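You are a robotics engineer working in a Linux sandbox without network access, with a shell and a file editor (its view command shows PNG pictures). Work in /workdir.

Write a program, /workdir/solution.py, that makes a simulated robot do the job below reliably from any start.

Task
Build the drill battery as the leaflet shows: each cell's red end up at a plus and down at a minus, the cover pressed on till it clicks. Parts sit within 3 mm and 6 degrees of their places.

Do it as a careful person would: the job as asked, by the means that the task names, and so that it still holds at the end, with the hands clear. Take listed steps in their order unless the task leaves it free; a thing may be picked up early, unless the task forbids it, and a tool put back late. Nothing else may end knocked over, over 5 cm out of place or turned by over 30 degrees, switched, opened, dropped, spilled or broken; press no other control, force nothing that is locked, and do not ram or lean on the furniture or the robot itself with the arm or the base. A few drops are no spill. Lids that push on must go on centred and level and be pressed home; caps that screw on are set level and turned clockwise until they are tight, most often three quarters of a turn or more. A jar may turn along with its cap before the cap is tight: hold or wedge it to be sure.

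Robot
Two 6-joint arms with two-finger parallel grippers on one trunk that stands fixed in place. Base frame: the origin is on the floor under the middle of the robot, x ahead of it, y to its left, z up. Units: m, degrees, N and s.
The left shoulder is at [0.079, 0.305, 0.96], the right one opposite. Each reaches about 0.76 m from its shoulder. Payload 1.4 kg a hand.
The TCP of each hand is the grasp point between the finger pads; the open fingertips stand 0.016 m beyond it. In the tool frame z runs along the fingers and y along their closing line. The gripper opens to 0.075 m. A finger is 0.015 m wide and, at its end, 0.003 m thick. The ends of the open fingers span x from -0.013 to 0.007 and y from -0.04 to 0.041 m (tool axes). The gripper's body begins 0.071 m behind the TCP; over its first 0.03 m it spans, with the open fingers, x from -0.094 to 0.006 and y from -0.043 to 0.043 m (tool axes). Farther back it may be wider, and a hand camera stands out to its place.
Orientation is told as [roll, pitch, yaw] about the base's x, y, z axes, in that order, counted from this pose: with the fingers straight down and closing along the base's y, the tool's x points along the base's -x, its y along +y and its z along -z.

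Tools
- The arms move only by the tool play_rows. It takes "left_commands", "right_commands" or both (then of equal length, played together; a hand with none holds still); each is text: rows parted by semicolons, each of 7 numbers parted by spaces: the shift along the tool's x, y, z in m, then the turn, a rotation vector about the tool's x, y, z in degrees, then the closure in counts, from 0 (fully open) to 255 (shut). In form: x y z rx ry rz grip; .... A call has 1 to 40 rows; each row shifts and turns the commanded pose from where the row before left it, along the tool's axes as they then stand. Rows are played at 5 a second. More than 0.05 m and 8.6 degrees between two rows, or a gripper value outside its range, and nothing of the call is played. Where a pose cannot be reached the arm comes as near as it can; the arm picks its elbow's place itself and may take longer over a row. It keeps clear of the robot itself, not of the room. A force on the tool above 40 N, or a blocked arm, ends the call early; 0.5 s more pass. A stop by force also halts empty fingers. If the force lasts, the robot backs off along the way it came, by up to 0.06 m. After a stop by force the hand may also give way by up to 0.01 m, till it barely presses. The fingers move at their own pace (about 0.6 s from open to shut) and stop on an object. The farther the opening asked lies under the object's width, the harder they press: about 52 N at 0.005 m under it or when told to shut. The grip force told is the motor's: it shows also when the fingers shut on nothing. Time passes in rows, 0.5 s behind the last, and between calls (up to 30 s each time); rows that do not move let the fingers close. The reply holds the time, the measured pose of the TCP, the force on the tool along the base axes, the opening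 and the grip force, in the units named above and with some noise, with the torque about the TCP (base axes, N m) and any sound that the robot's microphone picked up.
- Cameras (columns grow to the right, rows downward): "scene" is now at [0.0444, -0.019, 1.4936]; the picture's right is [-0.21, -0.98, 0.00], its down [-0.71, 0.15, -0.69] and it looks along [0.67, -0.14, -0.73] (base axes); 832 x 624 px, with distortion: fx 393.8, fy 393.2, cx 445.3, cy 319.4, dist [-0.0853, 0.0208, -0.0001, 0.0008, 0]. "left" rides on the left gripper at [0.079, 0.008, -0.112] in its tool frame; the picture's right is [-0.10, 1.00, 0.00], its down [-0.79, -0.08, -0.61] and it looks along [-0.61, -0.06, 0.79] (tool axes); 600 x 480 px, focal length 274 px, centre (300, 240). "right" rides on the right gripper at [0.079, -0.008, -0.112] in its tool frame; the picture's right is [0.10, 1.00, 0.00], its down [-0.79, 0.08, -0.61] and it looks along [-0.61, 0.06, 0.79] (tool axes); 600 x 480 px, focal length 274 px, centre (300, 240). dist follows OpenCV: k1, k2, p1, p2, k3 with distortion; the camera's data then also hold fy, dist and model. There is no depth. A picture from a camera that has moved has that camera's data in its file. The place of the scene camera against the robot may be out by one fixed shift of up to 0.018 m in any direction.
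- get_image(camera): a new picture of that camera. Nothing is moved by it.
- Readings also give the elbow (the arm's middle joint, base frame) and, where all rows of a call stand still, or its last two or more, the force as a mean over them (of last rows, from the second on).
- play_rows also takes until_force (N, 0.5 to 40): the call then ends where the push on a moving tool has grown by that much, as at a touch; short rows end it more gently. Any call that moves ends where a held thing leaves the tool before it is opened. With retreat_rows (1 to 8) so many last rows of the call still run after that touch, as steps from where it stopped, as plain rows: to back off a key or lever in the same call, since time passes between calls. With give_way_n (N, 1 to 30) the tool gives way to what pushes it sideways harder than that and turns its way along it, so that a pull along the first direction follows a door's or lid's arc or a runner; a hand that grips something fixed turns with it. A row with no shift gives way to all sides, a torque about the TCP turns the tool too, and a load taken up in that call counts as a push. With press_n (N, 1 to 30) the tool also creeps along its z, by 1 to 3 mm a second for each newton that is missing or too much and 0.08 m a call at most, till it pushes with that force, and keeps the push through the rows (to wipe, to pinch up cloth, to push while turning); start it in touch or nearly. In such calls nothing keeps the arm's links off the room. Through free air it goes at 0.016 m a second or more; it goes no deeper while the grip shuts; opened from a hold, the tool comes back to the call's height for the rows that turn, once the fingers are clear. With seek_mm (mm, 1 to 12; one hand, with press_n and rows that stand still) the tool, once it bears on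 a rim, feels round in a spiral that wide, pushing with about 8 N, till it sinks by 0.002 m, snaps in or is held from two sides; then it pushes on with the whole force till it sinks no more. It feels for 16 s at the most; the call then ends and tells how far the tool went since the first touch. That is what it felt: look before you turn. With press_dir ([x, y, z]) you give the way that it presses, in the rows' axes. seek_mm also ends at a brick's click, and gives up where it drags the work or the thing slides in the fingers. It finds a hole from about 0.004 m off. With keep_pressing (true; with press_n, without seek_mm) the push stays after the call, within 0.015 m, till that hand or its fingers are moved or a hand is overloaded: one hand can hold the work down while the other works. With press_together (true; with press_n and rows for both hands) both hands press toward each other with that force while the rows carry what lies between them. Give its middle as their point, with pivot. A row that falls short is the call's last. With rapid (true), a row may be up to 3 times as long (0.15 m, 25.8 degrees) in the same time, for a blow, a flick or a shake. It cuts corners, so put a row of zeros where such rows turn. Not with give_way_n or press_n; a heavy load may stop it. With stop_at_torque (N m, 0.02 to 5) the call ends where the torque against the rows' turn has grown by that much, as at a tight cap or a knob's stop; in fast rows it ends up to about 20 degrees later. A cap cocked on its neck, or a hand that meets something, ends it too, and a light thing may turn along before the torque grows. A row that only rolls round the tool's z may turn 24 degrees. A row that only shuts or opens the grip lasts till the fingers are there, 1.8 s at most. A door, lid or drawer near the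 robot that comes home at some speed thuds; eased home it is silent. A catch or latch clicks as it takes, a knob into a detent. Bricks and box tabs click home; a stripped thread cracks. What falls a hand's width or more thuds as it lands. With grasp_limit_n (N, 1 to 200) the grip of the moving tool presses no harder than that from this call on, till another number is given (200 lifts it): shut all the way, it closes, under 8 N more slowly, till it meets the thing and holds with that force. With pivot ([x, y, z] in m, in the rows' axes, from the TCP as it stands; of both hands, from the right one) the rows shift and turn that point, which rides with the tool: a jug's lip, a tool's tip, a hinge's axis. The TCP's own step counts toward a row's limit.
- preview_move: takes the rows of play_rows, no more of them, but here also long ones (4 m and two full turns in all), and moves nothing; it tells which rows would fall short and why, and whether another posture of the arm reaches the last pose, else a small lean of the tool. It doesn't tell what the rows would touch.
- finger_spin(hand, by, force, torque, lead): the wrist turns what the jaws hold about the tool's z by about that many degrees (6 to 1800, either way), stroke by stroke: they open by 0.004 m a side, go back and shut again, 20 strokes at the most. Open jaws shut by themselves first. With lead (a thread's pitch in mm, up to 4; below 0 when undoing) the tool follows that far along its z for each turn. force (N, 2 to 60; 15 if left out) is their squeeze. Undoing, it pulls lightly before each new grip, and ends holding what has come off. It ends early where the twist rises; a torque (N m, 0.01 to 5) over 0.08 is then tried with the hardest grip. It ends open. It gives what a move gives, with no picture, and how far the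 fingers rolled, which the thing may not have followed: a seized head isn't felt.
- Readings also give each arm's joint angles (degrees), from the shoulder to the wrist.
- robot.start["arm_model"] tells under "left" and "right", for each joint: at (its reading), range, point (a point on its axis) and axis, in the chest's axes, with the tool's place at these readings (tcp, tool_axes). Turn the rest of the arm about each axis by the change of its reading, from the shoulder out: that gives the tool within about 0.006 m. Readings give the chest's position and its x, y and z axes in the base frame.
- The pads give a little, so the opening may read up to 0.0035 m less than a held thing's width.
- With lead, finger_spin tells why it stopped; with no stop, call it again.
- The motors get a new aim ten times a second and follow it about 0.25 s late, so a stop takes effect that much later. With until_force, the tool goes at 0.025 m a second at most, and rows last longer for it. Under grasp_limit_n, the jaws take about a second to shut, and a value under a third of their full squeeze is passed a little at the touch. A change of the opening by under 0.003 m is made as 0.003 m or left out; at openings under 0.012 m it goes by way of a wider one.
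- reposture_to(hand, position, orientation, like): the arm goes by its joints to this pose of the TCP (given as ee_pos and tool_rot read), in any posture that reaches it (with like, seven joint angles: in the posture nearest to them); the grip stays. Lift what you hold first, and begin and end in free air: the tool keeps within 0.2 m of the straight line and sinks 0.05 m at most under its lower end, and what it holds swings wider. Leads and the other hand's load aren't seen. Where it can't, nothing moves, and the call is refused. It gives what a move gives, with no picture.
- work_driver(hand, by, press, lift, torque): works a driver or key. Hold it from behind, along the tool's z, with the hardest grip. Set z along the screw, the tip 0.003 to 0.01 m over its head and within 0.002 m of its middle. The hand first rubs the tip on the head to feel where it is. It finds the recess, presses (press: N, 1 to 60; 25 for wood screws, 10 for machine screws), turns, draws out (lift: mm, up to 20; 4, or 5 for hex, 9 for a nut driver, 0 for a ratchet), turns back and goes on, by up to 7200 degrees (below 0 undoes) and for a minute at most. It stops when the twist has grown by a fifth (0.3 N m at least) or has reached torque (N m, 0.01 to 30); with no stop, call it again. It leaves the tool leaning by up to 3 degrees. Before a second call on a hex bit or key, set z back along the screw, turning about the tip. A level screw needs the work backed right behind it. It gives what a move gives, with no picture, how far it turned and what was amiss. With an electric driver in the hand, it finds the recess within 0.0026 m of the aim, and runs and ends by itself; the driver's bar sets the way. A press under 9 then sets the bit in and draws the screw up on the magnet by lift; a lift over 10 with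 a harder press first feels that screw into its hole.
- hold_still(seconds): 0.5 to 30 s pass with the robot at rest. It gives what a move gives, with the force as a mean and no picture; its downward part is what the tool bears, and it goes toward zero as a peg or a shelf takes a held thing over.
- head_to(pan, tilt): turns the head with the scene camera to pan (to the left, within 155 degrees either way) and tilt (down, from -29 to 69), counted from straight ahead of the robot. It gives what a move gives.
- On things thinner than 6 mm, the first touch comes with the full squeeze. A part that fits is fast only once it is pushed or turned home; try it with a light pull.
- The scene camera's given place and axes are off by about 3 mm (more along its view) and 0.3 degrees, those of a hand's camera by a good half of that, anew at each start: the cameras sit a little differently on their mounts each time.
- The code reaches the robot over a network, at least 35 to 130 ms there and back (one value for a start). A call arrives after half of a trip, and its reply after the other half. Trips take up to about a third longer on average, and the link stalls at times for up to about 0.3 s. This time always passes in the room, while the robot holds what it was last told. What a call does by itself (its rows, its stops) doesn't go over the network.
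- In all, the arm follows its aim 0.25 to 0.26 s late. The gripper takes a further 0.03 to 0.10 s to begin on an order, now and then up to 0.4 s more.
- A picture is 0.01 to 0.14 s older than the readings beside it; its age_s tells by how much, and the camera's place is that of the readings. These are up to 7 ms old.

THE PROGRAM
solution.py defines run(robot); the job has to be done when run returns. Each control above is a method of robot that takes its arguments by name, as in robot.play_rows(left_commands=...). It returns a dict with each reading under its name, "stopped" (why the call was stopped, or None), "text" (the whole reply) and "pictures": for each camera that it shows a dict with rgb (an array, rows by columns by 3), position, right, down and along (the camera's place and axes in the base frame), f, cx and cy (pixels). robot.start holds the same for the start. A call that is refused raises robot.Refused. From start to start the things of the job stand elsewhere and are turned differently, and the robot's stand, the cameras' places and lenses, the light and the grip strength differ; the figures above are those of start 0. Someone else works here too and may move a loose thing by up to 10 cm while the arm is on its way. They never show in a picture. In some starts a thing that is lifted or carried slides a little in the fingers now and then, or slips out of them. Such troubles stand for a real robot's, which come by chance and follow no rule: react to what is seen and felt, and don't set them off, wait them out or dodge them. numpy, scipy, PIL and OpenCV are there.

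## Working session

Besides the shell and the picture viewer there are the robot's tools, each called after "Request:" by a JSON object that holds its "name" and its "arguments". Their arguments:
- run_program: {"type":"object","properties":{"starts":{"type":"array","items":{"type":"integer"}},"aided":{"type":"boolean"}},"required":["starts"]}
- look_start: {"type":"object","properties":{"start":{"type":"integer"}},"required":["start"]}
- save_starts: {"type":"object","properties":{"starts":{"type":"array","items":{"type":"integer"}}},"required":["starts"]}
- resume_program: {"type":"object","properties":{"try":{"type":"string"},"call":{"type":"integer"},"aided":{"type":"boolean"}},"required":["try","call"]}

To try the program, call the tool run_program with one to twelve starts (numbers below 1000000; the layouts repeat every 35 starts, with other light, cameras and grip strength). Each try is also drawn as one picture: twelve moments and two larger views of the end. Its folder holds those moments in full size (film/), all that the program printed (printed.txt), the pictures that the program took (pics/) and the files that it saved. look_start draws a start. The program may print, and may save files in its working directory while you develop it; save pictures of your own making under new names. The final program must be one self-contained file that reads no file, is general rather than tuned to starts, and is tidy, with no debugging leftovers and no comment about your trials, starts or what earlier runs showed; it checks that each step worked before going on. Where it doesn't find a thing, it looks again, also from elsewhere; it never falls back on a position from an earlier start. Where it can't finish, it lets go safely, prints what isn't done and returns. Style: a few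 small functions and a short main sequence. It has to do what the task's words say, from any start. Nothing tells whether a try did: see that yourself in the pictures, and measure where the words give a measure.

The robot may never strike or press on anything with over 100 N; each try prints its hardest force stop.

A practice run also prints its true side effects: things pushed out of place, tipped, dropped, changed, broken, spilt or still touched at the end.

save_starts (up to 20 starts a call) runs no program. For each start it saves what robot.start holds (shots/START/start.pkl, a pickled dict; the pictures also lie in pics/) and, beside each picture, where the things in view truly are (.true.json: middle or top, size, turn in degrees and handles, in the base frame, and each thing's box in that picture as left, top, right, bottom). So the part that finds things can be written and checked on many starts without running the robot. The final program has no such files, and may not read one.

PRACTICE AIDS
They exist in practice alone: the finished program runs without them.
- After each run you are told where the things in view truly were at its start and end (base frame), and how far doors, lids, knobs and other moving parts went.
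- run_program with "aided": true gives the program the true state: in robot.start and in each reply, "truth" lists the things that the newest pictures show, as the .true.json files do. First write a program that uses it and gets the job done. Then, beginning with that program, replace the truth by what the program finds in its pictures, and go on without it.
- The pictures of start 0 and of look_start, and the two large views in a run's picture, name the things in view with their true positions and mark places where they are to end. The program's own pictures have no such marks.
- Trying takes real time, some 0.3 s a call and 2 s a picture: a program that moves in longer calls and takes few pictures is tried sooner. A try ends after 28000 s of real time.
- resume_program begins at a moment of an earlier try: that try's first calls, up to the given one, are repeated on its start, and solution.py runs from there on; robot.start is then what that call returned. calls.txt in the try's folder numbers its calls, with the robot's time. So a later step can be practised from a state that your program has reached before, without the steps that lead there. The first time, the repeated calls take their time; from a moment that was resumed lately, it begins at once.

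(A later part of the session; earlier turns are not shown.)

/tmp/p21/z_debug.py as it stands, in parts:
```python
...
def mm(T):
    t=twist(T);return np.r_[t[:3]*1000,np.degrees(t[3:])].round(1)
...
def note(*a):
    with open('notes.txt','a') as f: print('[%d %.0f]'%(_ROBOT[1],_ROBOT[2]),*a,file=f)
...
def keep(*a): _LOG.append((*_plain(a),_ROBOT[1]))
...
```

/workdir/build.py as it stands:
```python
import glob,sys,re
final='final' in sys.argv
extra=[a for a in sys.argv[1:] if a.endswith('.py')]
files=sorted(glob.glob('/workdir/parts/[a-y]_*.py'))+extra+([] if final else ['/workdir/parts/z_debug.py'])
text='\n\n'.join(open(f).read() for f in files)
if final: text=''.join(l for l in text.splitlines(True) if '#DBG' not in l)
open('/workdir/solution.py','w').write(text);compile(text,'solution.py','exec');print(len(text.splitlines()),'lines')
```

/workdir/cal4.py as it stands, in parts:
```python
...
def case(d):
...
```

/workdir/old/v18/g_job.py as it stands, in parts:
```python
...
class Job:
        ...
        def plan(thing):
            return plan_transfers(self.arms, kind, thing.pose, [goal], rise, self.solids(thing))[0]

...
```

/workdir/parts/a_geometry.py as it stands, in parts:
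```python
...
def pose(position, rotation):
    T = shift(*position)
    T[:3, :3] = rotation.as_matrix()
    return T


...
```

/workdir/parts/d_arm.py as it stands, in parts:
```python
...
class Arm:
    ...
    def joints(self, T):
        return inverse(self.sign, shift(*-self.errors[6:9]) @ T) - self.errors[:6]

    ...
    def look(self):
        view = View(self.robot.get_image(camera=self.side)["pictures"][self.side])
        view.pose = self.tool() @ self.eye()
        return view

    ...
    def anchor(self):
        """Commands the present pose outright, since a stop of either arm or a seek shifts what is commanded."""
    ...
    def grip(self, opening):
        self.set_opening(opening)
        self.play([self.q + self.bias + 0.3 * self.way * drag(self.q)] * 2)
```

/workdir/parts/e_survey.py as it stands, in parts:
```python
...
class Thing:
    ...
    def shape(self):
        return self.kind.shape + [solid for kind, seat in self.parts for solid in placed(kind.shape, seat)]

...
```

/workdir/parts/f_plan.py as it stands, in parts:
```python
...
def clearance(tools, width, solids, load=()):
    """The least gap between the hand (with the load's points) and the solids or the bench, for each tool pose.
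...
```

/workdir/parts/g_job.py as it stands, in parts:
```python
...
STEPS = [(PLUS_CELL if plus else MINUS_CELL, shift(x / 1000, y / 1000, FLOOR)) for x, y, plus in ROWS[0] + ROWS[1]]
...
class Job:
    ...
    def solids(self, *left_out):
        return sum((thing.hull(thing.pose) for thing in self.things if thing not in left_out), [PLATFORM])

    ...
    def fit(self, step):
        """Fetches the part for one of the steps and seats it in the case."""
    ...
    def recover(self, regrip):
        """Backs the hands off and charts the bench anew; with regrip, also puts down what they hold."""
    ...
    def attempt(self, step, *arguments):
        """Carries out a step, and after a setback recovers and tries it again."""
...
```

```bash
cd /workdir && cat parts/e_survey.py; cat ed.py
```

```text
# ---------------------------------------------------------------- finding things

ATTITUDES = (CENTRE @ turn("z", 137.5 * np.arange(100))
             @ turn("y", np.degrees(np.arccos(np.linspace(0.99, -0.99, 100)))) @ inv(CENTRE))
PLUMB, TUMBLED = (0.02, 0.02, 0.02, 0.005, 0.005, 0.001), (0.02, 0.02, 0.02, 0.3, 0.3, 0.001)


class Thing:
    """Something on the bench, with the parts fitted to it.

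    charted is its pose as the head saw it, for as long as it has not been touched.
    """

    def __init__(self, kind, where=None, charted=None):
        self.kind, self.pose, self.charted, self.parts = kind, where, charted, []

    def hull(self, T):
        return placed(self.kind.hull + [solid for kind, seat in self.parts for solid in placed(kind.hull, seat)], T)

    def shape(self):
        return self.kind.shape + [solid for kind, seat in self.parts for solid in placed(kind.shape, seat)]

    def middle(self):
        return (self.pose @ CENTRE)[:3, 3]

    def turn_to(self, kind):
        """A cell of one kind is one of the other kind that stands on its head."""
        if kind is not self.kind:
            self.kind, self.pose = kind, self.pose @ FLIP


def grounded(view, T, z):
    """Slides a pose in the camera's frame along its ray to height z, and sets it level."""
    return shift(*view.on_level(view.pixels(T[:3, 3]), z)) @ turn("z", yaw_of(view.pose @ T))


def spot(view, shape, z, places, yaws, span, step):
    """Finds one thing that stands at height z, within span pixels of one of the places."""
    def search(poses, span, step):
        return match(view, shape, inv(view.pose) @ np.array(poses), span, step)

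    rough = search([shift(x, y, z) @ turn("z", yaw) for x, y in places for yaw in yaws], span, step)
    closer = [grounded(view, fit.pose, z) @ turn("z", yaw) for fit in rough[:5] for yaw in (-6, -3, 0, 3, 6)]
    if np.ptp(yaws) > 180:
        closer += [T @ turn("z", 180) for T in closer]
    best = search(closer, 3 * step, step // 2)[0]
    return Fit(grounded(view, best.pose, z), best.score)


def colour_balance(view):
    """How red and how green each pixel is, against the picture's usual colour."""
    logs = cv2.GaussianBlur(np.log(view.rgb + 20), (0, 0), 0.8)
    red, green, blue = np.moveaxis(logs - np.median(logs[view.free > 0], axis=0), 2, 0)
    return red - np.maximum(green, blue), green - np.maximum(red, blue)


def green_blots(view, least_area):
    _, _, stats, middles = cv2.connectedComponentsWithStats(np.uint8(colour_balance(view)[1] > 0.16) * view.free)
    return middles[1:][stats[1:, cv2.CC_STAT_AREA] > least_area]


def spot_cells(view, mat):
    """Takes each green blot near the mat for a standing cell, and tells by its top which way up it is."""
    redness, cells = cv2.dilate(colour_balance(view)[0], np.ones((5, 5))), []
    for uv in green_blots(view, 20):
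        x, y, _ = view.on_level(uv, BENCH + 0.026)
        if abs(x - mat.pose[0, 3]) > 0.35 or abs(y - mat.pose[1, 3]) > 0.55:
            continue
        top = view.pixels(carry(inv(view.pose), [(x, y, BENCH + 0.046)]))[0]
        kind, z = PLUS_CELL if lookup(redness, top) > 0.12 else MINUS_CELL, BENCH + 0.002
        fit = match(view, kind.shape + [SOCKET], [inv(view.pose) @ shift(x, y, z)], 4, 1)[0]
        where = shift(*grounded(view, fit.pose, z)[:3, 3])
        cells.append(Thing(kind, where, where))
    return cells


def chart(view, parts):
    """Finds the given parts in the head's picture; returns those found, the leaflet, the mat and the loose cells."""
    places = product(np.arange(0.45, 0.8, 0.06), (-0.14, 0, 0.14))
    leaflet = Thing(LEAFLET, spot(view, LEAFLET.shape, BENCH, places, [0], 60, 4).pose)
    view = view.without(leaflet.pose @ turn("y", -60), [list(product((0.025, 0.31), (-0.2, 0.2), [0]))])
    x, y, _ = leaflet.pose[:3, 3]
    places, found = [(x - 0.17, y + side) for side in (-0.3, 0, 0.3)], []
    for part in parts:
        fit = spot(view, part.shape(), BENCH + 0.003 * (part.kind is CASE), places, range(0, 360, 15), 100, 2)
        note("chart", part.kind.name, round(fit.score, 2), mm(fit.pose))  #DBG
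        if fit.score > 0.6:
            part.pose = part.charted = fit.pose
            found.append(part)
        if part.kind is CASE and part.pose is not None:
            view = view.without(part.pose, [corners([solid]) for solid in part.hull(np.eye(4))])
    mat = Thing(MAT, spot(view, MAT.shape, BENCH, [(x - 0.125, y)], [0], 50, 2).pose)
    x, y, _ = mat.pose[:3, 3]
    blocks = [Thing(BLOCK, spot(view, BLOCK.shape, BENCH, [(x, y + side)], (-15, 0, 15), 40, 2).pose)
              for side in (-0.26, 0.26)]
    return found + [leaflet, mat] + blocks + spot_cells(view, mat)


def fit_part(view, shape, prior, rough, sway):
    """The best fit from the prior pose or from the rough one; the part may have tilted by about sway radians."""
    offset = (rough - prior)[:3, 3]
    starts = [prior, rough, shift(*offset) @ prior] if norm(offset) > 0.002 else [rough]
    return ranked(refine(view, shape, T, prior, (0.02, 0.02, 0.02, sway, sway, 0.1)) for T in starts)[0]


def track_part(view, part):
    """Fits a larger part that was seen a moment ago; most of it may be hidden."""
    shape, prior = part.shape(), inv(view.pose) @ part.pose
    return fit_part(view, shape, prior, match(view, shape, [prior], 15, 3)[0].pose, 0.002)


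def find_part(view, part, span):
    """Fits a larger part within span pixels of its last pose, or else farther off."""
    base = level(part.pose, part.pose[2, 3])
    shape, prior = part.shape(), inv(view.pose) @ base
    rough = match(view, shape, prior @ turn("z", np.arange(-6, 7, 3)), span, 3)[0]
    if rough.score < 0.62:
        places = [base[:2, 3] + offset for offset in product((-0.025, 0, 0.025), repeat=2)]
        wide = spot(view, shape, base[2, 3], places, yaw_of(base) + np.arange(-20, 21, 10), 50, 6)
        wide = match(view, shape, [inv(view.pose) @ wide.pose], 8, 3)[0]
        note("wide", rough.score, wide.score, mm(inv(prior) @ wide.pose))  #DBG
        if wide.score > rough.score + 0.05:
            rough, prior = wide, wide.pose
    note("rough %.2f" % rough.score)  #DBG
    fit = fit_part(view, shape, prior, rough.pose, 0.1)
    return Fit(fit.pose, fit.score * (rough.score > 0.45))


def fit_cell(view, shape, prior, span, slack, others):
    starts = [prior, match(view, shape, [prior], span, 2)[0].pose]
    return ranked(refine(view, shape, T, prior, slack, others, 0.001) for T in starts)[0]


def find_cell(view, cell, span, others):
    """Fits a loose cell as it was thought to stand or lie; or any other way, if that explains the picture much better.

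    A fit that coincides with a cell among the others does not count.
    """
    def distinct(fits):
        return [fit for fit in fits if all(distance((fit.pose @ CENTRE)[:3, 3], s) > 0 for s in others if s.round)]

    shape, prior = cell.kind.shape, inv(view.pose) @ cell.pose
    socket, slack = ([SOCKET], PLUMB) if upright(cell.pose) else ([], TUMBLED)
    free = Fit(prior, 0.0)
    expected = ranked([free] + distinct([fit_cell(view, shape + socket, prior, span, slack, others)]))[0]
    if expected.score > 0.55:
        return expected
    for reach in (span + 16, 12):
        starts = distinct(match(view, shape, free.pose @ ATTITUDES, reach, 2))[:5]
        fits = [refine(view, shape, T, T, TUMBLED, others, 0.001, (6, 6, 4, 3, 2, 2)) for T, _ in starts]
        free = ranked([free] + distinct(fits))[0]
    note("free %.2f against %.2f, lean %.0f" % (free.score, expected.score, lean_of(view.pose @ free.pose)))  #DBG
    if free.score < max(expected.score + 0.1, 0.45):
        return expected
    return Fit(free.pose @ turn("z", -yaw_of(inv(prior) @ free.pose)), free.score)


def find_held_cell(view, cell, prior, give, others):
    """Fits a cell between the fingers. Its distance shows faintly, and may change by give.

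    Unless the others hide its foot, it is also tried swung about the pads.
    """
    shape, pads, foot = cell.kind.shape, shift(z=0.038), carry(prior, corners([rod(0, 0, (0, 1), 16)]))
    expected = fit_cell(view, shape, prior, 20, (give, 0.01, 0.01, 0.01, 0.01, 0.001), others)
    if (cast(others, unit(foot))[0] < norm(foot, axis=1)).any():
        return expected
    swung = ranked(fit_cell(view, placed(shape, inv(pads)), T, 8, (give, 0.002, 0.01, 0.01, 0.1, 0.001), others)
                   for T in prior @ pads @ turn("y", np.array([-20, -6, 6, 20])))[0]
    if swung.score > max(expected.score + 0.08, 0.35): note("swung %.2f against %.2f" % (swung.score, expected.score))  #DBG
    return Fit(swung.pose @ inv(pads), swung.score) if swung.score > max(expected.score + 0.08, 0.35) else expected


def plumbed(T):
    """A cell's pose, set plumb about its upper end if it nearly is so."""
    if T[2, 2] < 0:
        return plumbed(T @ FLIP) @ FLIP
    top = T @ shift(z=0.038)
    return level(top, top[2, 3] - 0.038) if upright(T) else T
def sub(f,a,b):
    f='/workdir/parts/'+f;s=open(f).read();assert s.count(a)==1,(f,s.count(a),a);open(f,'w').write(s.replace(a,b))
def between(f,a,b,new):
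    f='/workdir/parts/'+f;s=open(f).read();i=s.index(a);j=s.index(b,i);open(f,'w').write(s[:i]+new+s[j:])
```

```bash
cd /workdir && for f in x_drop.py x_drop2.py x_off.py x_push.py lying.py dev.py; do echo "=== $f"; cat $f; done
```

```text
=== x_drop.py
_RNG=np.random.default_rng();_PLAN={};_COUNT=Counter()
_send=Arm.send
def _dropping(self,steps,aim,**o):
    if self.load is None: _PLAN.pop(self.side,None)
    elif not o and len(steps)>=3:
        if self.side not in _PLAN:
            n=self.load.kind.name.split()[0];most,p={'cell':(3,0.3),'link':(1,0.8),'cover':(1,0.8),'case':(1,0.3)}[n]
            _PLAN[self.side]=[_RNG.choice([0,1,2],p=[0.35,0.5,0.15]) if _COUNT[n]<most and _RNG.random()<p else -1,0,n]
        P=_PLAN[self.side];P[1]+=1
        if P[0]==P[1]-1:
            k=min(len(steps)-2,int(_RNG.integers(*[(2,5),(5,10),(1,5)][P[0]])));_COUNT[P[2]]+=1
            wide=int(255*(1-(self.width+0.012)/0.075))
            rows=[" ".join("%.6f"%v for v in s)+" %d"%(wide if i>=k else 255) for i,s in enumerate(steps[:k+2])]
            self.robot.play_rows(**{self.side+"_commands":";".join(rows)})
            r=self.robot.play_rows(**{self.side+"_commands":"0 0 0 0 0 0 255;0 0 0 0 0 0 255"});self.read(r)
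            note("DROP",self.load.kind.name,P[0],k,len(steps),mm(self.tool()@self.held),self.width)
            _PLAN[self.side][0]=-1
            return "dropped it"
    return _send(self,steps,aim,**o)
Arm.send=_dropping
=== x_drop2.py
_RNG=np.random.default_rng();_ST={'n':0,'armed':False}
_send=Arm.send;_lower=Job.lower
def _lower2(self,arm,seat):
    _ST['armed']=arm.load.kind in CELLS and _ST['n']<3 and _RNG.random()<0.4
    try: return _lower(self,arm,seat)
    finally: _ST['armed']=False
def _dropping(self,steps,aim,**o):
    if _ST['armed'] and self.load is not None and not o and len(steps)>=6:
        _ST['armed']=False;_ST['n']+=1
        k=len(steps)-int(_RNG.integers(3,7))
        wide=int(255*(1-(self.width+0.012)/0.075))
        rows=[" ".join("%.6f"%v for v in s)+" %d"%(wide if i>=k else 255) for i,s in enumerate(steps[:k+2])]
        self.robot.play_rows(**{self.side+"_commands":";".join(rows)})
        r=self.robot.play_rows(**{self.side+"_commands":"0 0 0 0 0 0 255;0 0 0 0 0 0 255"});self.read(r)
        note("DROP",self.load.kind.name,k,len(steps),mm(self.tool()@self.held),self.width)
        return "dropped it"
    return _send(self,steps,aim,**o)
Arm.send=_dropping;Job.lower=_lower2
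=== x_off.py
_rng = np.random.default_rng(5)
_line_up = Job.line_up
def _off(self, arm, crossing, weights, play):
    size = 0.003 if arm.load.kind in CELLS else 0.0012
    a = _rng.uniform(0, 6.283)
    return _line_up(self, arm, crossing @ shift(size * np.cos(a), size * np.sin(a)), weights, play)
Job.line_up = _off
=== x_push.py
def run(robot):
    import pickle
    d = pickle.load(open('/workdir/v/res85.pkl', 'rb'))
    robot.start["pictures"] = robot.get_image(camera="left")["pictures"]
    arm = Arm(robot, "left")
    arm.errors, arm.mount, arm.bias, arm.way, arm.aim, arm.closure = d['arm']['errors'], d['arm']['mount'], d['bias'], np.sign(d['way']), d['aim'], 255
    arm.read(robot.start)
    arm.held = arm.eye() @ d['found']
    def show(tag):
        t = robot.get_image(camera="left")["truth"]
        print(tag, "snap" in arm.heard, arm.reply["left_contact_force"], arm.reply["left_wrist_torque"], [(x["name"][-5:], x["centre"], x["yaw"], x["tilt"]) for x in t if x["name"][-5:] in (" case", "cover", "board")])
    show("start")
    for force, x in ((16, 0), (24, 0), (24, 0.02), (24, -0.02), (31, 0.02), (31, -0.02)):
        heights = (arm.tool(arm.q + np.eye(7, 6, -1) * 0.1) @ [*carry(arm.held, [(x, 0, 0.02)])[0], 1])[:, 2]
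        offset = force * (heights[0] - heights[1:]) / np.radians(0.1) / STIFFNESS
        arm.way, rest = np.sign(offset), arm.q + arm.bias
        aim = rest + offset + np.clip(offset, -drag(arm.q), drag(arm.q))
        print("offset", offset.round(1))
        arm.play([*np.linspace(arm.aim, aim, 6)[1:], aim, aim])
        print(" q moved", (arm.q + arm.bias - rest).round(2))
        show("pushing %d %.2f" % (force, x))
        arm.play(list(np.linspace(aim, rest, 4)))
        show("eased")
        if "snap" in arm.heard:
            break
=== lying.py
from dev import *
out=[]
for r in sorted(glob.glob('runs/01[4568]_*')):
    try: F=fits(load(r))
    except Exception as e: print(r,e);continue
    for i,f in enumerate(F):
        if 'cell' not in f['thing']['kind'] or f['tag']!='sight' or not f['truth']: continue
        c=(f['thing']['pose']@CENTRE)[:3,3]
        cells=[t for t in f['truth'] if t['name'].endswith('cell')]
        if not cells: continue
        tr=min(cells,key=lambda t:norm(np.array(t['centre'])-c));d=norm(np.array(tr['centre'])-c)
        if 10<tr['tilt']<170 and d<0.06:
            f['true']=tr;f['run']=r[5:];out.append(f)
            print(r[5:],f['call'],'true tilt',tr['tilt'],'z',tr['centre'][2],'prior lean %.0f'%lean_of(f['thing']['pose']),'d %.0f'%(d*1000),'%.2f'%f['fit'].score)
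pickle.dump([{**f,'fit':tuple(f['fit']),'rough':0} for f in out],open('v/lying.pkl','wb'))
=== dev.py
import pickle,sys,glob,os,json,time
for _f in sorted(glob.glob('/workdir/parts/[a-y]_*.py')): exec(compile(open(_f).read(),_f,'exec'))
np.set_printoptions(precision=4,suppress=True,linewidth=170)
def draw(view,items,crop=None,k=3,gam=0.6,flip=True,gap=0.002):
    im=cv2.resize((255*(view.rgb/255)**gam).astype(np.uint8)[:,:,::-1],None,fx=k,fy=k,interpolation=cv2.INTER_CUBIC)
    m=cv2.resize(view.free,None,fx=k,fy=k,interpolation=0)==0
    im[m]=im[m]*[1,.7,.7]
    U=[]
    for shape,T,*o in items:
        e=visible_edges(view,shape,T,o[0] if o else (),gap);uv=view.pixels(carry(T,e.points));U.append(uv)
        for p in uv: cv2.circle(im,tuple(np.rint(((p+.5)*k-.5)*4).astype(int)),3 if k>1 else 1,(0,255,255),-1,cv2.LINE_AA,2)
    if crop:
        U=np.vstack(U) if U else [];c=((U.min(0)+U.max(0))/2*k).astype(int) if len(U) else np.array([300*k,240*k],int);w,h=int(crop[0]*k),int(crop[1]*k)
        x=np.clip(c[0]-w//2,0,im.shape[1]-w);y=np.clip(c[1]-h//2,0,im.shape[0]-h);im=im[y:y+h,x:x+w]
    return im[::-1,::-1].copy() if flip else im
def label(im,t): cv2.putText(im,str(t),(4,16),0,0.5,(0,255,255),1,cv2.LINE_AA);return im
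def sheet(ims,cols,out='/workdir/v/a.png'):
    ims=list(ims)
    while len(ims)%cols: ims.append(np.zeros_like(ims[0]))
    cv2.imwrite(out,np.vstack([np.hstack(ims[i:i+cols]) for i in range(0,len(ims),cols)]))
def truepose(t): return shift(t['centre'][0],t['centre'][1],t['foot_top_z'][0])@turn('z',t['yaw'] if t['name']!='battery cell' else 0)
def readpose(r,side): return pose(r[side+'_ee_pos'],Rotation.from_euler('xyz',r[side+'_tool_rot'],degrees=True))@DOWN
def mm(T): t=twist(T);return np.r_[t[:3]*1000,np.degrees(t[3:])].round(1)
def load(d):
    L=pickle.load(open(d+'/log.pkl','rb'))
    for l in L:
        if l[0]=='pic': l[2]['rgb']=cv2.imdecode(l[2]['rgb'],1)
    return L
def surveys(): return sorted(glob.glob('/workdir/runs/008_*')+glob.glob('/workdir/runs/009_*'),key=lambda d:int(d.split('start')[1]))
class FakeRobot:
    def __init__(s,k=0): s.start=pickle.load(open(f'/workdir/shots/{k}/start.pkl','rb'))
KINDS={k.name:k for k in (BLOCK,CASE,BOARD,COVER,MAT,LEAFLET,PLUS_CELL,MINUS_CELL)}
def tilt_of(p): return round(float(np.degrees(np.arccos(-p.grasp[2,2]))*np.sign(-p.grasp[2,0] or 1)*-1))
def note(*a): pass
def keep(*a): pass
def trace(*a): pass
def fits(L,tags=('sight','held')):
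    out=[];pic=None
    for l in L:
        if l[0]=='pic': pic=l
        if l[0] in tags:
            out.append(dict(tag=l[0],thing=l[1],arm=l[2],free=l[3],fit=Fit(*l[4]),rough=Fit(*l[5]),prior=l[6],call=l[-1],pic=pic[2],truth=pic[3]))
    return out
def view_of(f):
    v=View(f['pic']);v.free=np.unpackbits(f['free']).reshape(v.free.shape);return v
def thing_of(f):
    t=Thing(KINDS[f['thing']['kind']],f['thing']['pose']);t.parts=[(KINDS[k],s) for k,s in f['thing']['parts']];return t
```

```bash
cd /workdir && cat > x_res.py <<'E'
_N=9
def run(robot):
    pics={s:robot.get_image(camera=s)["pictures"][s] for s in ("left","right")}
    robot.start["pictures"]=pics
    job=Job(robot)
    for arm in job.arms: arm.anchor()
    job.case.parts=list(STEPS[:_N])
    _take=Job.take
    def take(self,thing,plan):
        note("plan", "grasp in cell", mm(plan.grasp), "q", plan.arm.joints(thing.pose@plan.grasp).round(), "gap %.4f"%clearance((thing.pose@plan.grasp)[None],plan.grip.opening,self.solids(thing))[0], "cell", mm(thing.pose), "tool", mm(thing.pose@plan.grasp))
        try: return _take(self,thing,plan)
        finally:
            keep("take",thing,plan.arm,plan.grasp,self.things)
            if not plan.arm.load:
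                note("force",plan.arm.reply[plan.arm.side+"_contact_force"],"q",plan.arm.q.round(1),"aim",plan.arm.aim.round(1)); plan.arm.look(); robot.get_image(camera="scene")
    Job.take=take
    job.attempt(job.survey);job.attempt(job.get_bearings)
    for k in range(3):
        try:
            if k: job.recover(False)
            job.fit(_N);break
        except Setback as s: note("SETBACK",s)
E
python build.py x_res.py
```

```text
1578 lines
```

Request:
{"name": "resume_program", "arguments": {"try": "035_start260", "call": 330, "aided": true}}

```text
start 260: the program ran to its end; ended at 926 s after 61 calls; force stops 0; side effects: bp cover is still touched; picture: runs/036_start260/film.png
truly, at the start (base frame, m): battery case middle [0.409, 0.051, 0.771], turned 124.0 degrees; battery cell middle [0.274, 0.321, 0.761], turned 57.0 degrees; battery cell middle [0.375, 0.23, 0.765], turned 90.0 degrees; battery cell middle [0.375, 0.175, 0.765], turned 90.0 degrees; battery cell middle [0.327, 0.344, 0.761], turned -27.0 degrees; battery cell middle [0.539, 0.307, 0.761], turned -80.0 degrees; battery cell middle [0.383, -0.191, 0.765], turned 92.0 degrees; battery cell middle [0.385, -0.246, 0.765], turned 92.0 degrees; battery cell middle [0.386, -0.301, 0.765], turned 92.0 degrees; battery cell middle [0.443, -0.189, 0.765], turned 92.0 degrees; battery cell middle [0.533, -0.273, 0.761], turned -155.0 degrees; link board middle [0.254, 0.098, 0.765], turned -86.0 degrees; battery cover middle [0.287, -0.139, 0.77], turned -78.0 degrees; cell block middle [0.405, 0.23, 0.748], turned -90.0 degrees; cell block middle [0.415, -0.245, 0.748], turned -88.0 degrees; leaflet middle [0.621, 0.016, 0.873], turned -86.0 degrees
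truly, at the end (base frame, m): battery case middle [0.409, 0.051, 0.771], turned 124.0 degrees; battery cell middle [0.405, 0.079, 0.768], turned 83.0 degrees; battery cell middle [0.426, 0.003, 0.768], turned 75.0 degrees; battery cell middle [0.398, 0.044, 0.768], turned 48.0 degrees; battery cell middle [0.412, 0.024, 0.768], turned -97.0 degrees; battery cell middle [0.384, 0.066, 0.768], turned -93.0 degrees; battery cell middle [0.433, 0.037, 0.768], turned 122.0 degrees; battery cell middle [0.42, 0.058, 0.768], turned 37.0 degrees; battery cell middle [0.371, 0.086, 0.768], turned 155.0 degrees; battery cell middle [0.372, -0.125, 0.754], turned -149.0 degrees; battery cell middle [0.447, 0.016, 0.768], turned -136.0 degrees; link board middle [0.254, 0.098, 0.765], turned -86.0 degrees; battery cover middle [0.289, -0.14, 0.77], turned -78.0 degrees; cell block middle [0.415, -0.245, 0.748], turned -88.0 degrees; leaflet middle [0.621, 0.016, 0.873], turned -86.0 degrees; cell block middle [0.405, 0.23, 0.748], turned -90.0 degrees
truly, parts that move: brown mailer left inner wall turns from 90 (shut) to 0 (open) degrees: -0 at the start, -0 to -0 on the way, -0 at the end; brown mailer left wall top turns from 90 (shut) to 0 (open) degrees: -0 at the start, -0 to -0 on the way, -0 at the end
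```

```bash
cd /workdir && cp old/v27/solution_final.py solution.py; cut -c1-330 runs/036_start260/notes.txt | grep -v "rough\|chart"; ls runs/036_start260/pics runs/036_start260/film
```

```text
[6 705] survey 0 [('case', [413.0, 56.0]), (' board', [256.0, 102.0]), ('cover', [290.0, -136.0]), ('eaflet', [529.0, 11.0]), ('mat', [411.0, -11.0]), (' block', [417.0, -244.0]), (' block', [409.0, 236.0]), ('d down', [374.0, -129.0])]
[7 714] travel left arch 0 tries 1 gap 0.034 [ 43.  15. 112.  53.  90.  13.]
[9 721] sight  board 0.55 [ 8.2  2.5  4.5  1.1 -0.7 -1.6]
[9 721] travel left arch 0 tries 1 gap 0.035 [ 35.  34.  83.  53.  86. -25.]
[11 725] sight case 0.57 [-0.8  2.9 -0.3 -0.7  0.3 -2.2]
[11 725] errors left [-0.22  0.04  0.12  1.13 -0.36  1.66  4.96  4.38 -4.66 -0.    0.13  0.08]
[11 725] travel left arch 0 tries 1 gap 0.048 [-50.  -5. 103.  72.  90.   0.]
[13 735] travel right arch 0 tries 1 gap 0.046 [ 35.  16. 110.  53.  90.   5.]
[15 741] sight cover 0.84 [10.5 -6.5  0.3 -2.8 -1.2 -0. ]
[15 741] travel right arch 0 tries 1 gap 0.043 [44. 46. 65. 57. 90. -1.]
[17 746] sight case 0.57 [ 1.1 -2.1  3.2  0.3 -0.2 -0.5]
[17 746] errors right [ 0.07  0.52 -0.08 -2.87 -0.21 -0.48 -8.14  0.32  3.5   0.43  0.09 -0.12]
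[17 746] travel right arch 0 tries 1 gap 0.056 [-50.  -5. 103.  72.  90.   0.]
[20 756] survey 0 [('case', [413.0, 53.0]), (' board', [257.0, 102.0]), ('cover', [290.0, -138.0]), ('eaflet', [530.0, 12.0]), ('mat', [410.0, -13.0]), (' block', [418.0, -245.0]), (' block', [409.0, 234.0]), ('d down', [376.0, -131.0])]
[20 756] == take cell with its red end up right cost 5.5 0.022 tilt 130 [ 375.6 -130.7  785.    90.  -155.9    0. ] [400.5 -50.4 754.2 -12.6 -91.1 -35.7]
[21 779] travel right arch 0 tries 1 gap 0.030 [ 16.  12. 143. -13.  58. -31.]
[23 785] free 0.63 against 0.10, lean 89
[23 785] sight end up 0.63 [  0.  -14.6  31.9 -82.3 -38.7   6.1]
[23 785] == take cell with its red end up right cost 4.0 0.022 tilt 50 [ 388.2 -138.   753.1  -91.7   45.5   87.6] [354.3 -12.  743.    0.    0.   14.3]
[23 785] travel right arch 6 tries 3 gap 0.022 [ 54.  44.  99.  52. 128. -60.]
[25 802] sight end up 0.73 [ 4.3  2.2  1.  -0.2  1.4  0. ]
[27 804] sight end up 0.67 [-2.2 -0.3  0.3  0.1  0.6 -0. ]
[27 804] plan grasp in cell [ -6.1   0.   43.1   0.  130.    0. ] q [ 54.  56.  96.  45. 130. -59.] gap -0.0028 cell [ 386.  -137.6  750.9  -93.6   46.6   86.2] tool [ 363.3 -100.8  756.1  133.9  -79.6   55.1]
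[28 806] reach [ 23.   -4.7 -28.9  -1.3   1.6  -3.2]
[28 806] force [-6.3, -2.4, 22.5] q [ 54.4  51.7  93.9  53.5 130.5 -60.1] aim [ 53.2  57.2  94.5  43.5 128.6 -58.1]
[30 806] SETBACK the fingers do not get down to the cell with its red end up
[32 810] travel right arch 0 tries 1 gap 0.056 [-50.  -5. 103.  72.  90.   0.]
[35 819] survey 0 [('case', [413.0, 57.0]), (' board', [256.0, 104.0]), ('cover', [290.0, -136.0]), ('eaflet', [527.0, 15.0]), ('mat', [409.0, -10.0]), (' block', [418.0, -242.0]), (' block', [408.0, 238.0]), ('d down', [374.0, -127.0])]
[35 819] == take cell with its red end up right cost 5.4 0.022 tilt 130 [ 374.  -126.9  785.    90.  -155.9    0. ] [398.8 -47.2 754.2 -12.6 -91.1 -35.7]
[36 839] travel right arch 0 tries 1 gap 0.030 [ 17.  12. 143. -13.  59. -31.]
[38 845] free 0.62 against 0.09, lean 89
[38 845] sight end up 0.62 [  3.2 -18.   31.2 -81.8 -39.    6. ]
[38 845] == take cell with its red end up right cost 4.6 0.022 tilt 50 [ 387.9 -138.7  753.8  -88.6   59.4   97.3] [352.3 -35.9 743.    0.    0.   29.3]
[38 845] travel right arch 6 tries 3 gap 0.026 [ 51.  54.  80.  72. 124. -65.]
[40 862] sight end up 0.76 [ 5.4  2.1  0.8 -0.4  1.2  0. ]
[42 864] sight end up 0.76 [-2.8  0.7  0.6  0.   1.4 -0. ]
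[42 864] plan grasp in cell [ -6.1   0.   43.1   0.  130.    0. ] q [ 53.  62.  83.  63. 126. -63.] gap -0.0002 cell [ 384.4 -139.1  751.6  -91.5   60.5   96. ] tool [ 362.6 -101.6  756.1  129.5  -68.4   43.6]
[43 866] reach [ 20.7  -0.5 -22.6  -0.1   2.3  -1.8]
[43 866] force [-4.4, -5.2, 16.0] q [ 53.1  59.8  81.2  68.4 127.6 -63.4] aim [ 53.3  64.2  81.4  61.3 126.7 -61.8]
[45 866] SETBACK the fingers do not get down to the cell with its red end up
[47 870] travel right arch 0 tries 1 gap 0.058 [-50.  -5. 103.  72.  90.   0.]
[51 881] survey 0 [('case', [413.0, 55.0]), (' board', [257.0, 103.0]), ('cover', [292.0, -138.0]), ('eaflet', [530.0, 11.0]), ('mat', [409.0, -11.0]), (' block', [417.0, -243.0]), (' block', [407.0, 236.0]), ('d down', [376.0, -129.0])]
[51 881] == take cell with its red end up right cost 5.4 0.022 tilt 130 [ 375.6 -129.1  785.    90.  -155.9    0. ] [399.1 -49.  754.2 -12.6 -91.1 -35.7]
[52 898] travel right arch 0 tries 1 gap 0.030 [ 16.  12. 143. -13.  58. -31.]
[54 903] free 0.61 against 0.09, lean 89
[54 903] sight end up 0.61 [   2.   -15.4   31.4  -15.8 -100.   -78.8]
[54 903] == take cell with its red end up right cost 4.8 0.022 tilt 50 [ 388.  -138.5  753.6  -90.3   53.7   93.1] [352.6 -37.6 743.    0.    0.   29.3]
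[54 903] travel right arch 6 tries 3 gap 0.025 [ 52.  49.  88.  63. 126. -63.]
[56 921] sight end up 0.74 [ 5.2  2.5  0.8 -0.3  0.8  0. ]
[58 923] sight end up 0.72 [-2.2  0.   0.8 -0.2  1.3  0. ]
[58 923] plan grasp in cell [ -6.1   0.   43.1   0.  130.    0. ] q [ 53.  59.  89.  55. 127. -61.] gap 0.0006 cell [ 384.9 -138.5  750.7  -92.5   54.5   92.1] tool [ 362.6 -101.3  755.6  131.7  -72.9   48.3]
[59 925] reach [ 23.3  -2.8 -25.5  -0.6   2.9  -2.8]
[59 925] force [-4.4, -4.4, 18.2] q [ 53.7  56.5  86.6  62.4 129.5 -62.2] aim [ 53.8  61.   87.5  53.5 128.2 -60.4]
[61 925] SETBACK the fingers do not get down to the cell with its red end up
runs/036_start260/film:
00_0s.png
01_47s.png
02_105s.png
03_149s.png
04_217s.png
05_301s.png
06_378s.png
07_522s.png
08_705s.png
09_806s.png
10_867s.png
11_926s.png

runs/036_start260/pics:
377_left.json
377_left.png
378_right.json
378_right.png
382_scene.json
382_scene.png
385_left.json
385_left.png
387_left.json
387_left.png
391_right.json
391_right.png
394_right.json
394_right.png
397_scene.json
397_scene.png
400_right.json
400_right.png
403_right.json
403_right.png
405_right.json
405_right.png
407_right.json
407_right.png
408_scene.json
408_scene.png
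413_scene.json
413_scene.png
416_right.json
416_right.png
418_right.json
418_right.png
421_right.json
421_right.png
423_right.json
423_right.png
424_scene.json
424_scene.png
430_scene.json
430_scene.png
433_right.json
433_right.png
435_right.json
435_right.png
437_right.json
437_right.png
439_right.json
439_right.png
440_scene.json
440_scene.png
```

```bash
cd /workdir && python - <<'E'
import cv2,numpy as np
d='runs/036_start260/'
def g(f): return (255*(cv2.imread(d+f)/255)**0.65).astype(np.uint8)
a=np.hstack([g('pics/407_right.png')[::-1,::-1],g('pics/439_right.png')[::-1,::-1],cv2.resize(g('pics/440_scene.png')[240:480,380:680],(600,480))])
e=cv2.imread(d+'film/11_926s.png');f=cv2.imread(d+'film/09_806s.png');print(e.shape)
b=np.hstack([cv2.resize(x,(900,int(900*e.shape[0]/e.shape[1]))) for x in (f,e)])
cv2.imwrite('v/a.png',np.vstack([a,b]))
E
```

```text
(400, 640, 3)
```

View /workdir/v/a.png

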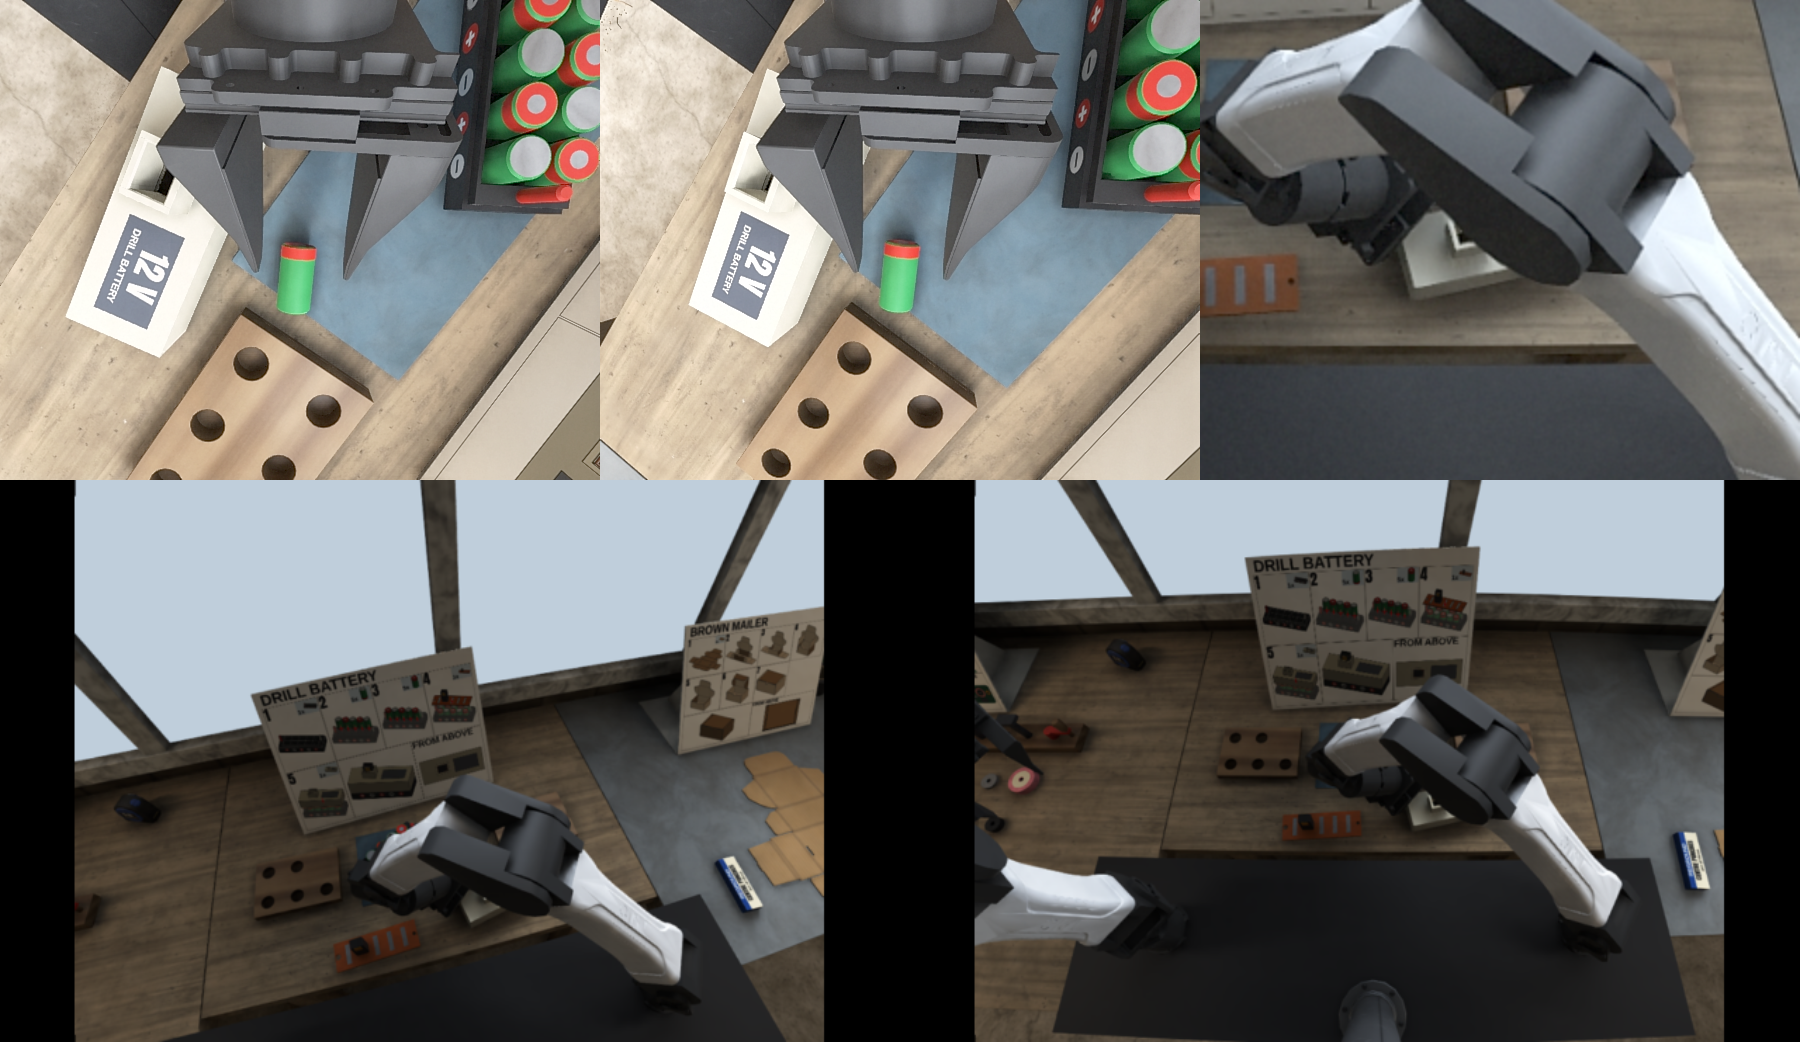

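View /workdir/runs/036_start260/film.png

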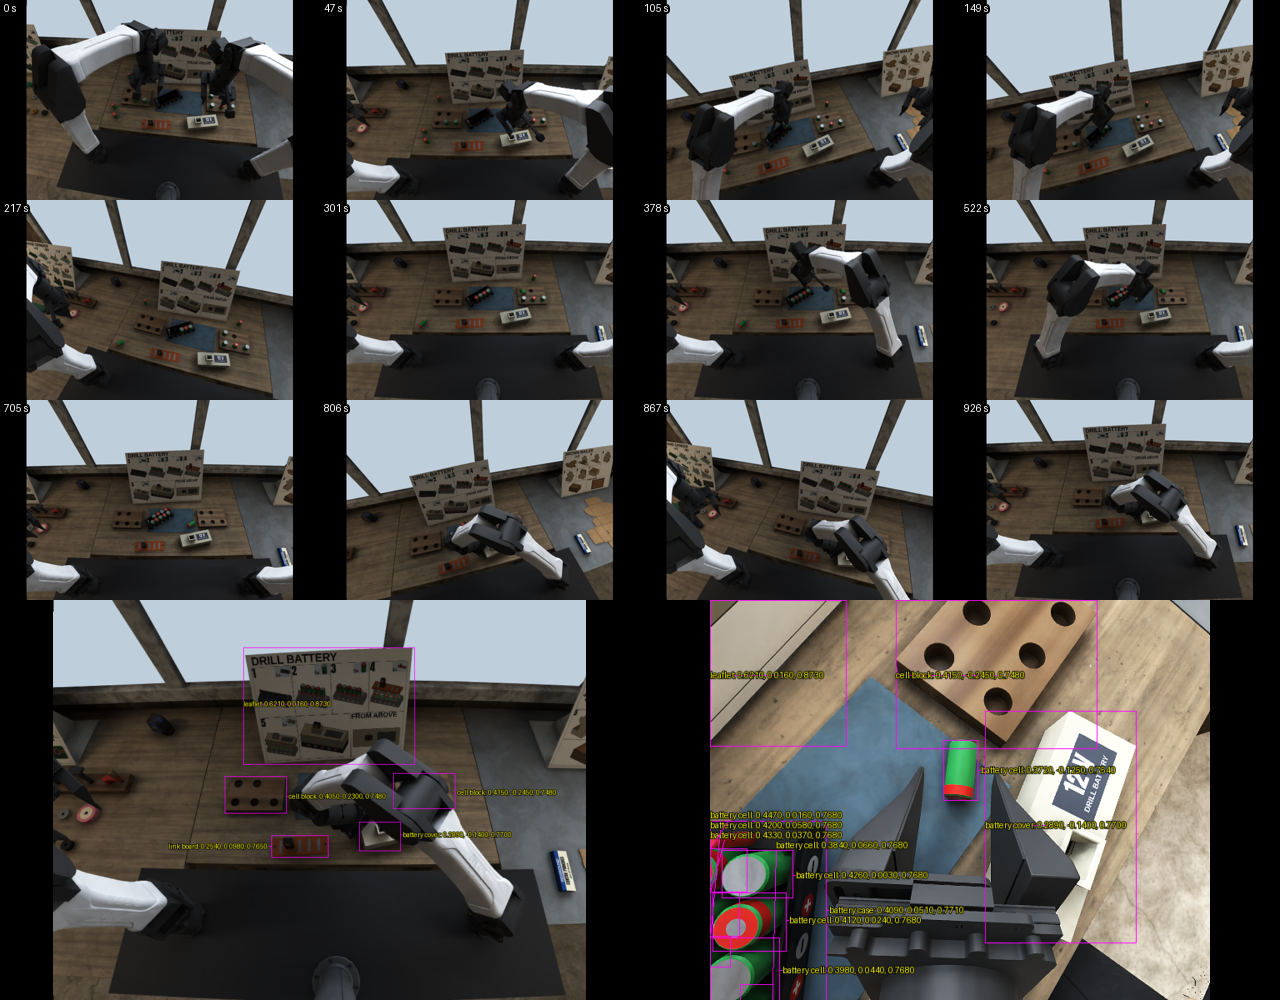

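```bash
cd /workdir && cat > t82.py <<'E'
import sys,cv2,numpy as np,glob,os
rows=[]
def g(f): return (255*(cv2.imread(f)/255)**0.7).astype(np.uint8)
for a in sys.argv[1:]:
    run,nth=a.split(':');fs=sorted(glob.glob('runs/%s/pics/*.png'%run));k=[i for i,f in enumerate(fs) if 'scene' in f][int(nth)]
    r=[]
    for f in fs[k-4:k+2]:
        im=g(f);im=im[170:540,180:700] if 'scene' in f else im[::-1,::-1][130:,90:510]
        im=cv2.resize(im,(320,256));cv2.putText(im,'%s %s'%(run.split('start')[1],os.path.basename(f)),(5,18),0,0.6,(0,0,255),2);r.append(im)
    rows.append(np.hstack(r))
cv2.imwrite('v/a.png',np.vstack(rows))
E
python t82.py 035_start245:3 035_start245:4 035_start247:4 035_start258:4 035_start260:3 035_start260:4; for a in 245:70,92 247:222,231 258:64,74 260:94,103 260:136,145; do echo $a; sed -n ${a#*:}p runs/035_start${a%:*}/calls.txt | tr '\n' ';'; echo; done
```

```text
245:70,92
70 135.8 s get_image;71 139.8 s play_rows;72 140.8 s play_rows;73 142.3 s play_rows;74 143.3 s play_rows;75 144.0 s reposture_to;76 146.0 s play_rows;77 150.4 s play_rows;78 151.8 s head_to;79 151.9 s get_image;80 161.3 s reposture_to;81 166.1 s play_rows;82 166.2 s get_image;83 169.8 s play_rows;84 169.9 s get_image;85 174.0 s play_rows;86 175.5 s play_rows;87 176.4 s play_rows;88 177.2 s reposture_to;89 179.2 s play_rows;90 183.8 s play_rows;91 185.0 s head_to;92 185.1 s get_image;
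247:222,231
222 395.5 s get_image;223 397.4 s play_rows;224 398.3 s play_rows;225 399.3 s play_rows;226 401.9 s play_rows;227 402.7 s reposture_to;228 404.1 s play_rows;229 408.8 s play_rows;230 410.0 s head_to;231 410.1 s get_image;
258:64,74
64 148.9 s get_image;65 150.4 s play_rows;66 150.5 s get_image;67 152.2 s play_rows;68 153.2 s play_rows;69 155.4 s play_rows;70 156.3 s reposture_to;71 157.6 s play_rows;72 160.4 s play_rows;73 161.6 s head_to;74 161.7 s get_image;
260:94,103
94 193.6 s play_rows;95 193.7 s get_image;96 195.6 s play_rows;97 196.6 s play_rows;98 199.0 s play_rows;99 199.8 s reposture_to;100 201.2 s play_rows;101 205.1 s play_rows;102 206.5 s head_to;103 206.6 s get_image;
260:136,145
136 276.2 s play_rows;137 276.3 s get_image;138 278.1 s play_rows;139 279.1 s play_rows;140 281.6 s play_rows;141 282.4 s reposture_to;142 283.6 s play_rows;143 288.8 s play_rows;144 290.2 s head_to;145 290.4 s get_image;
```

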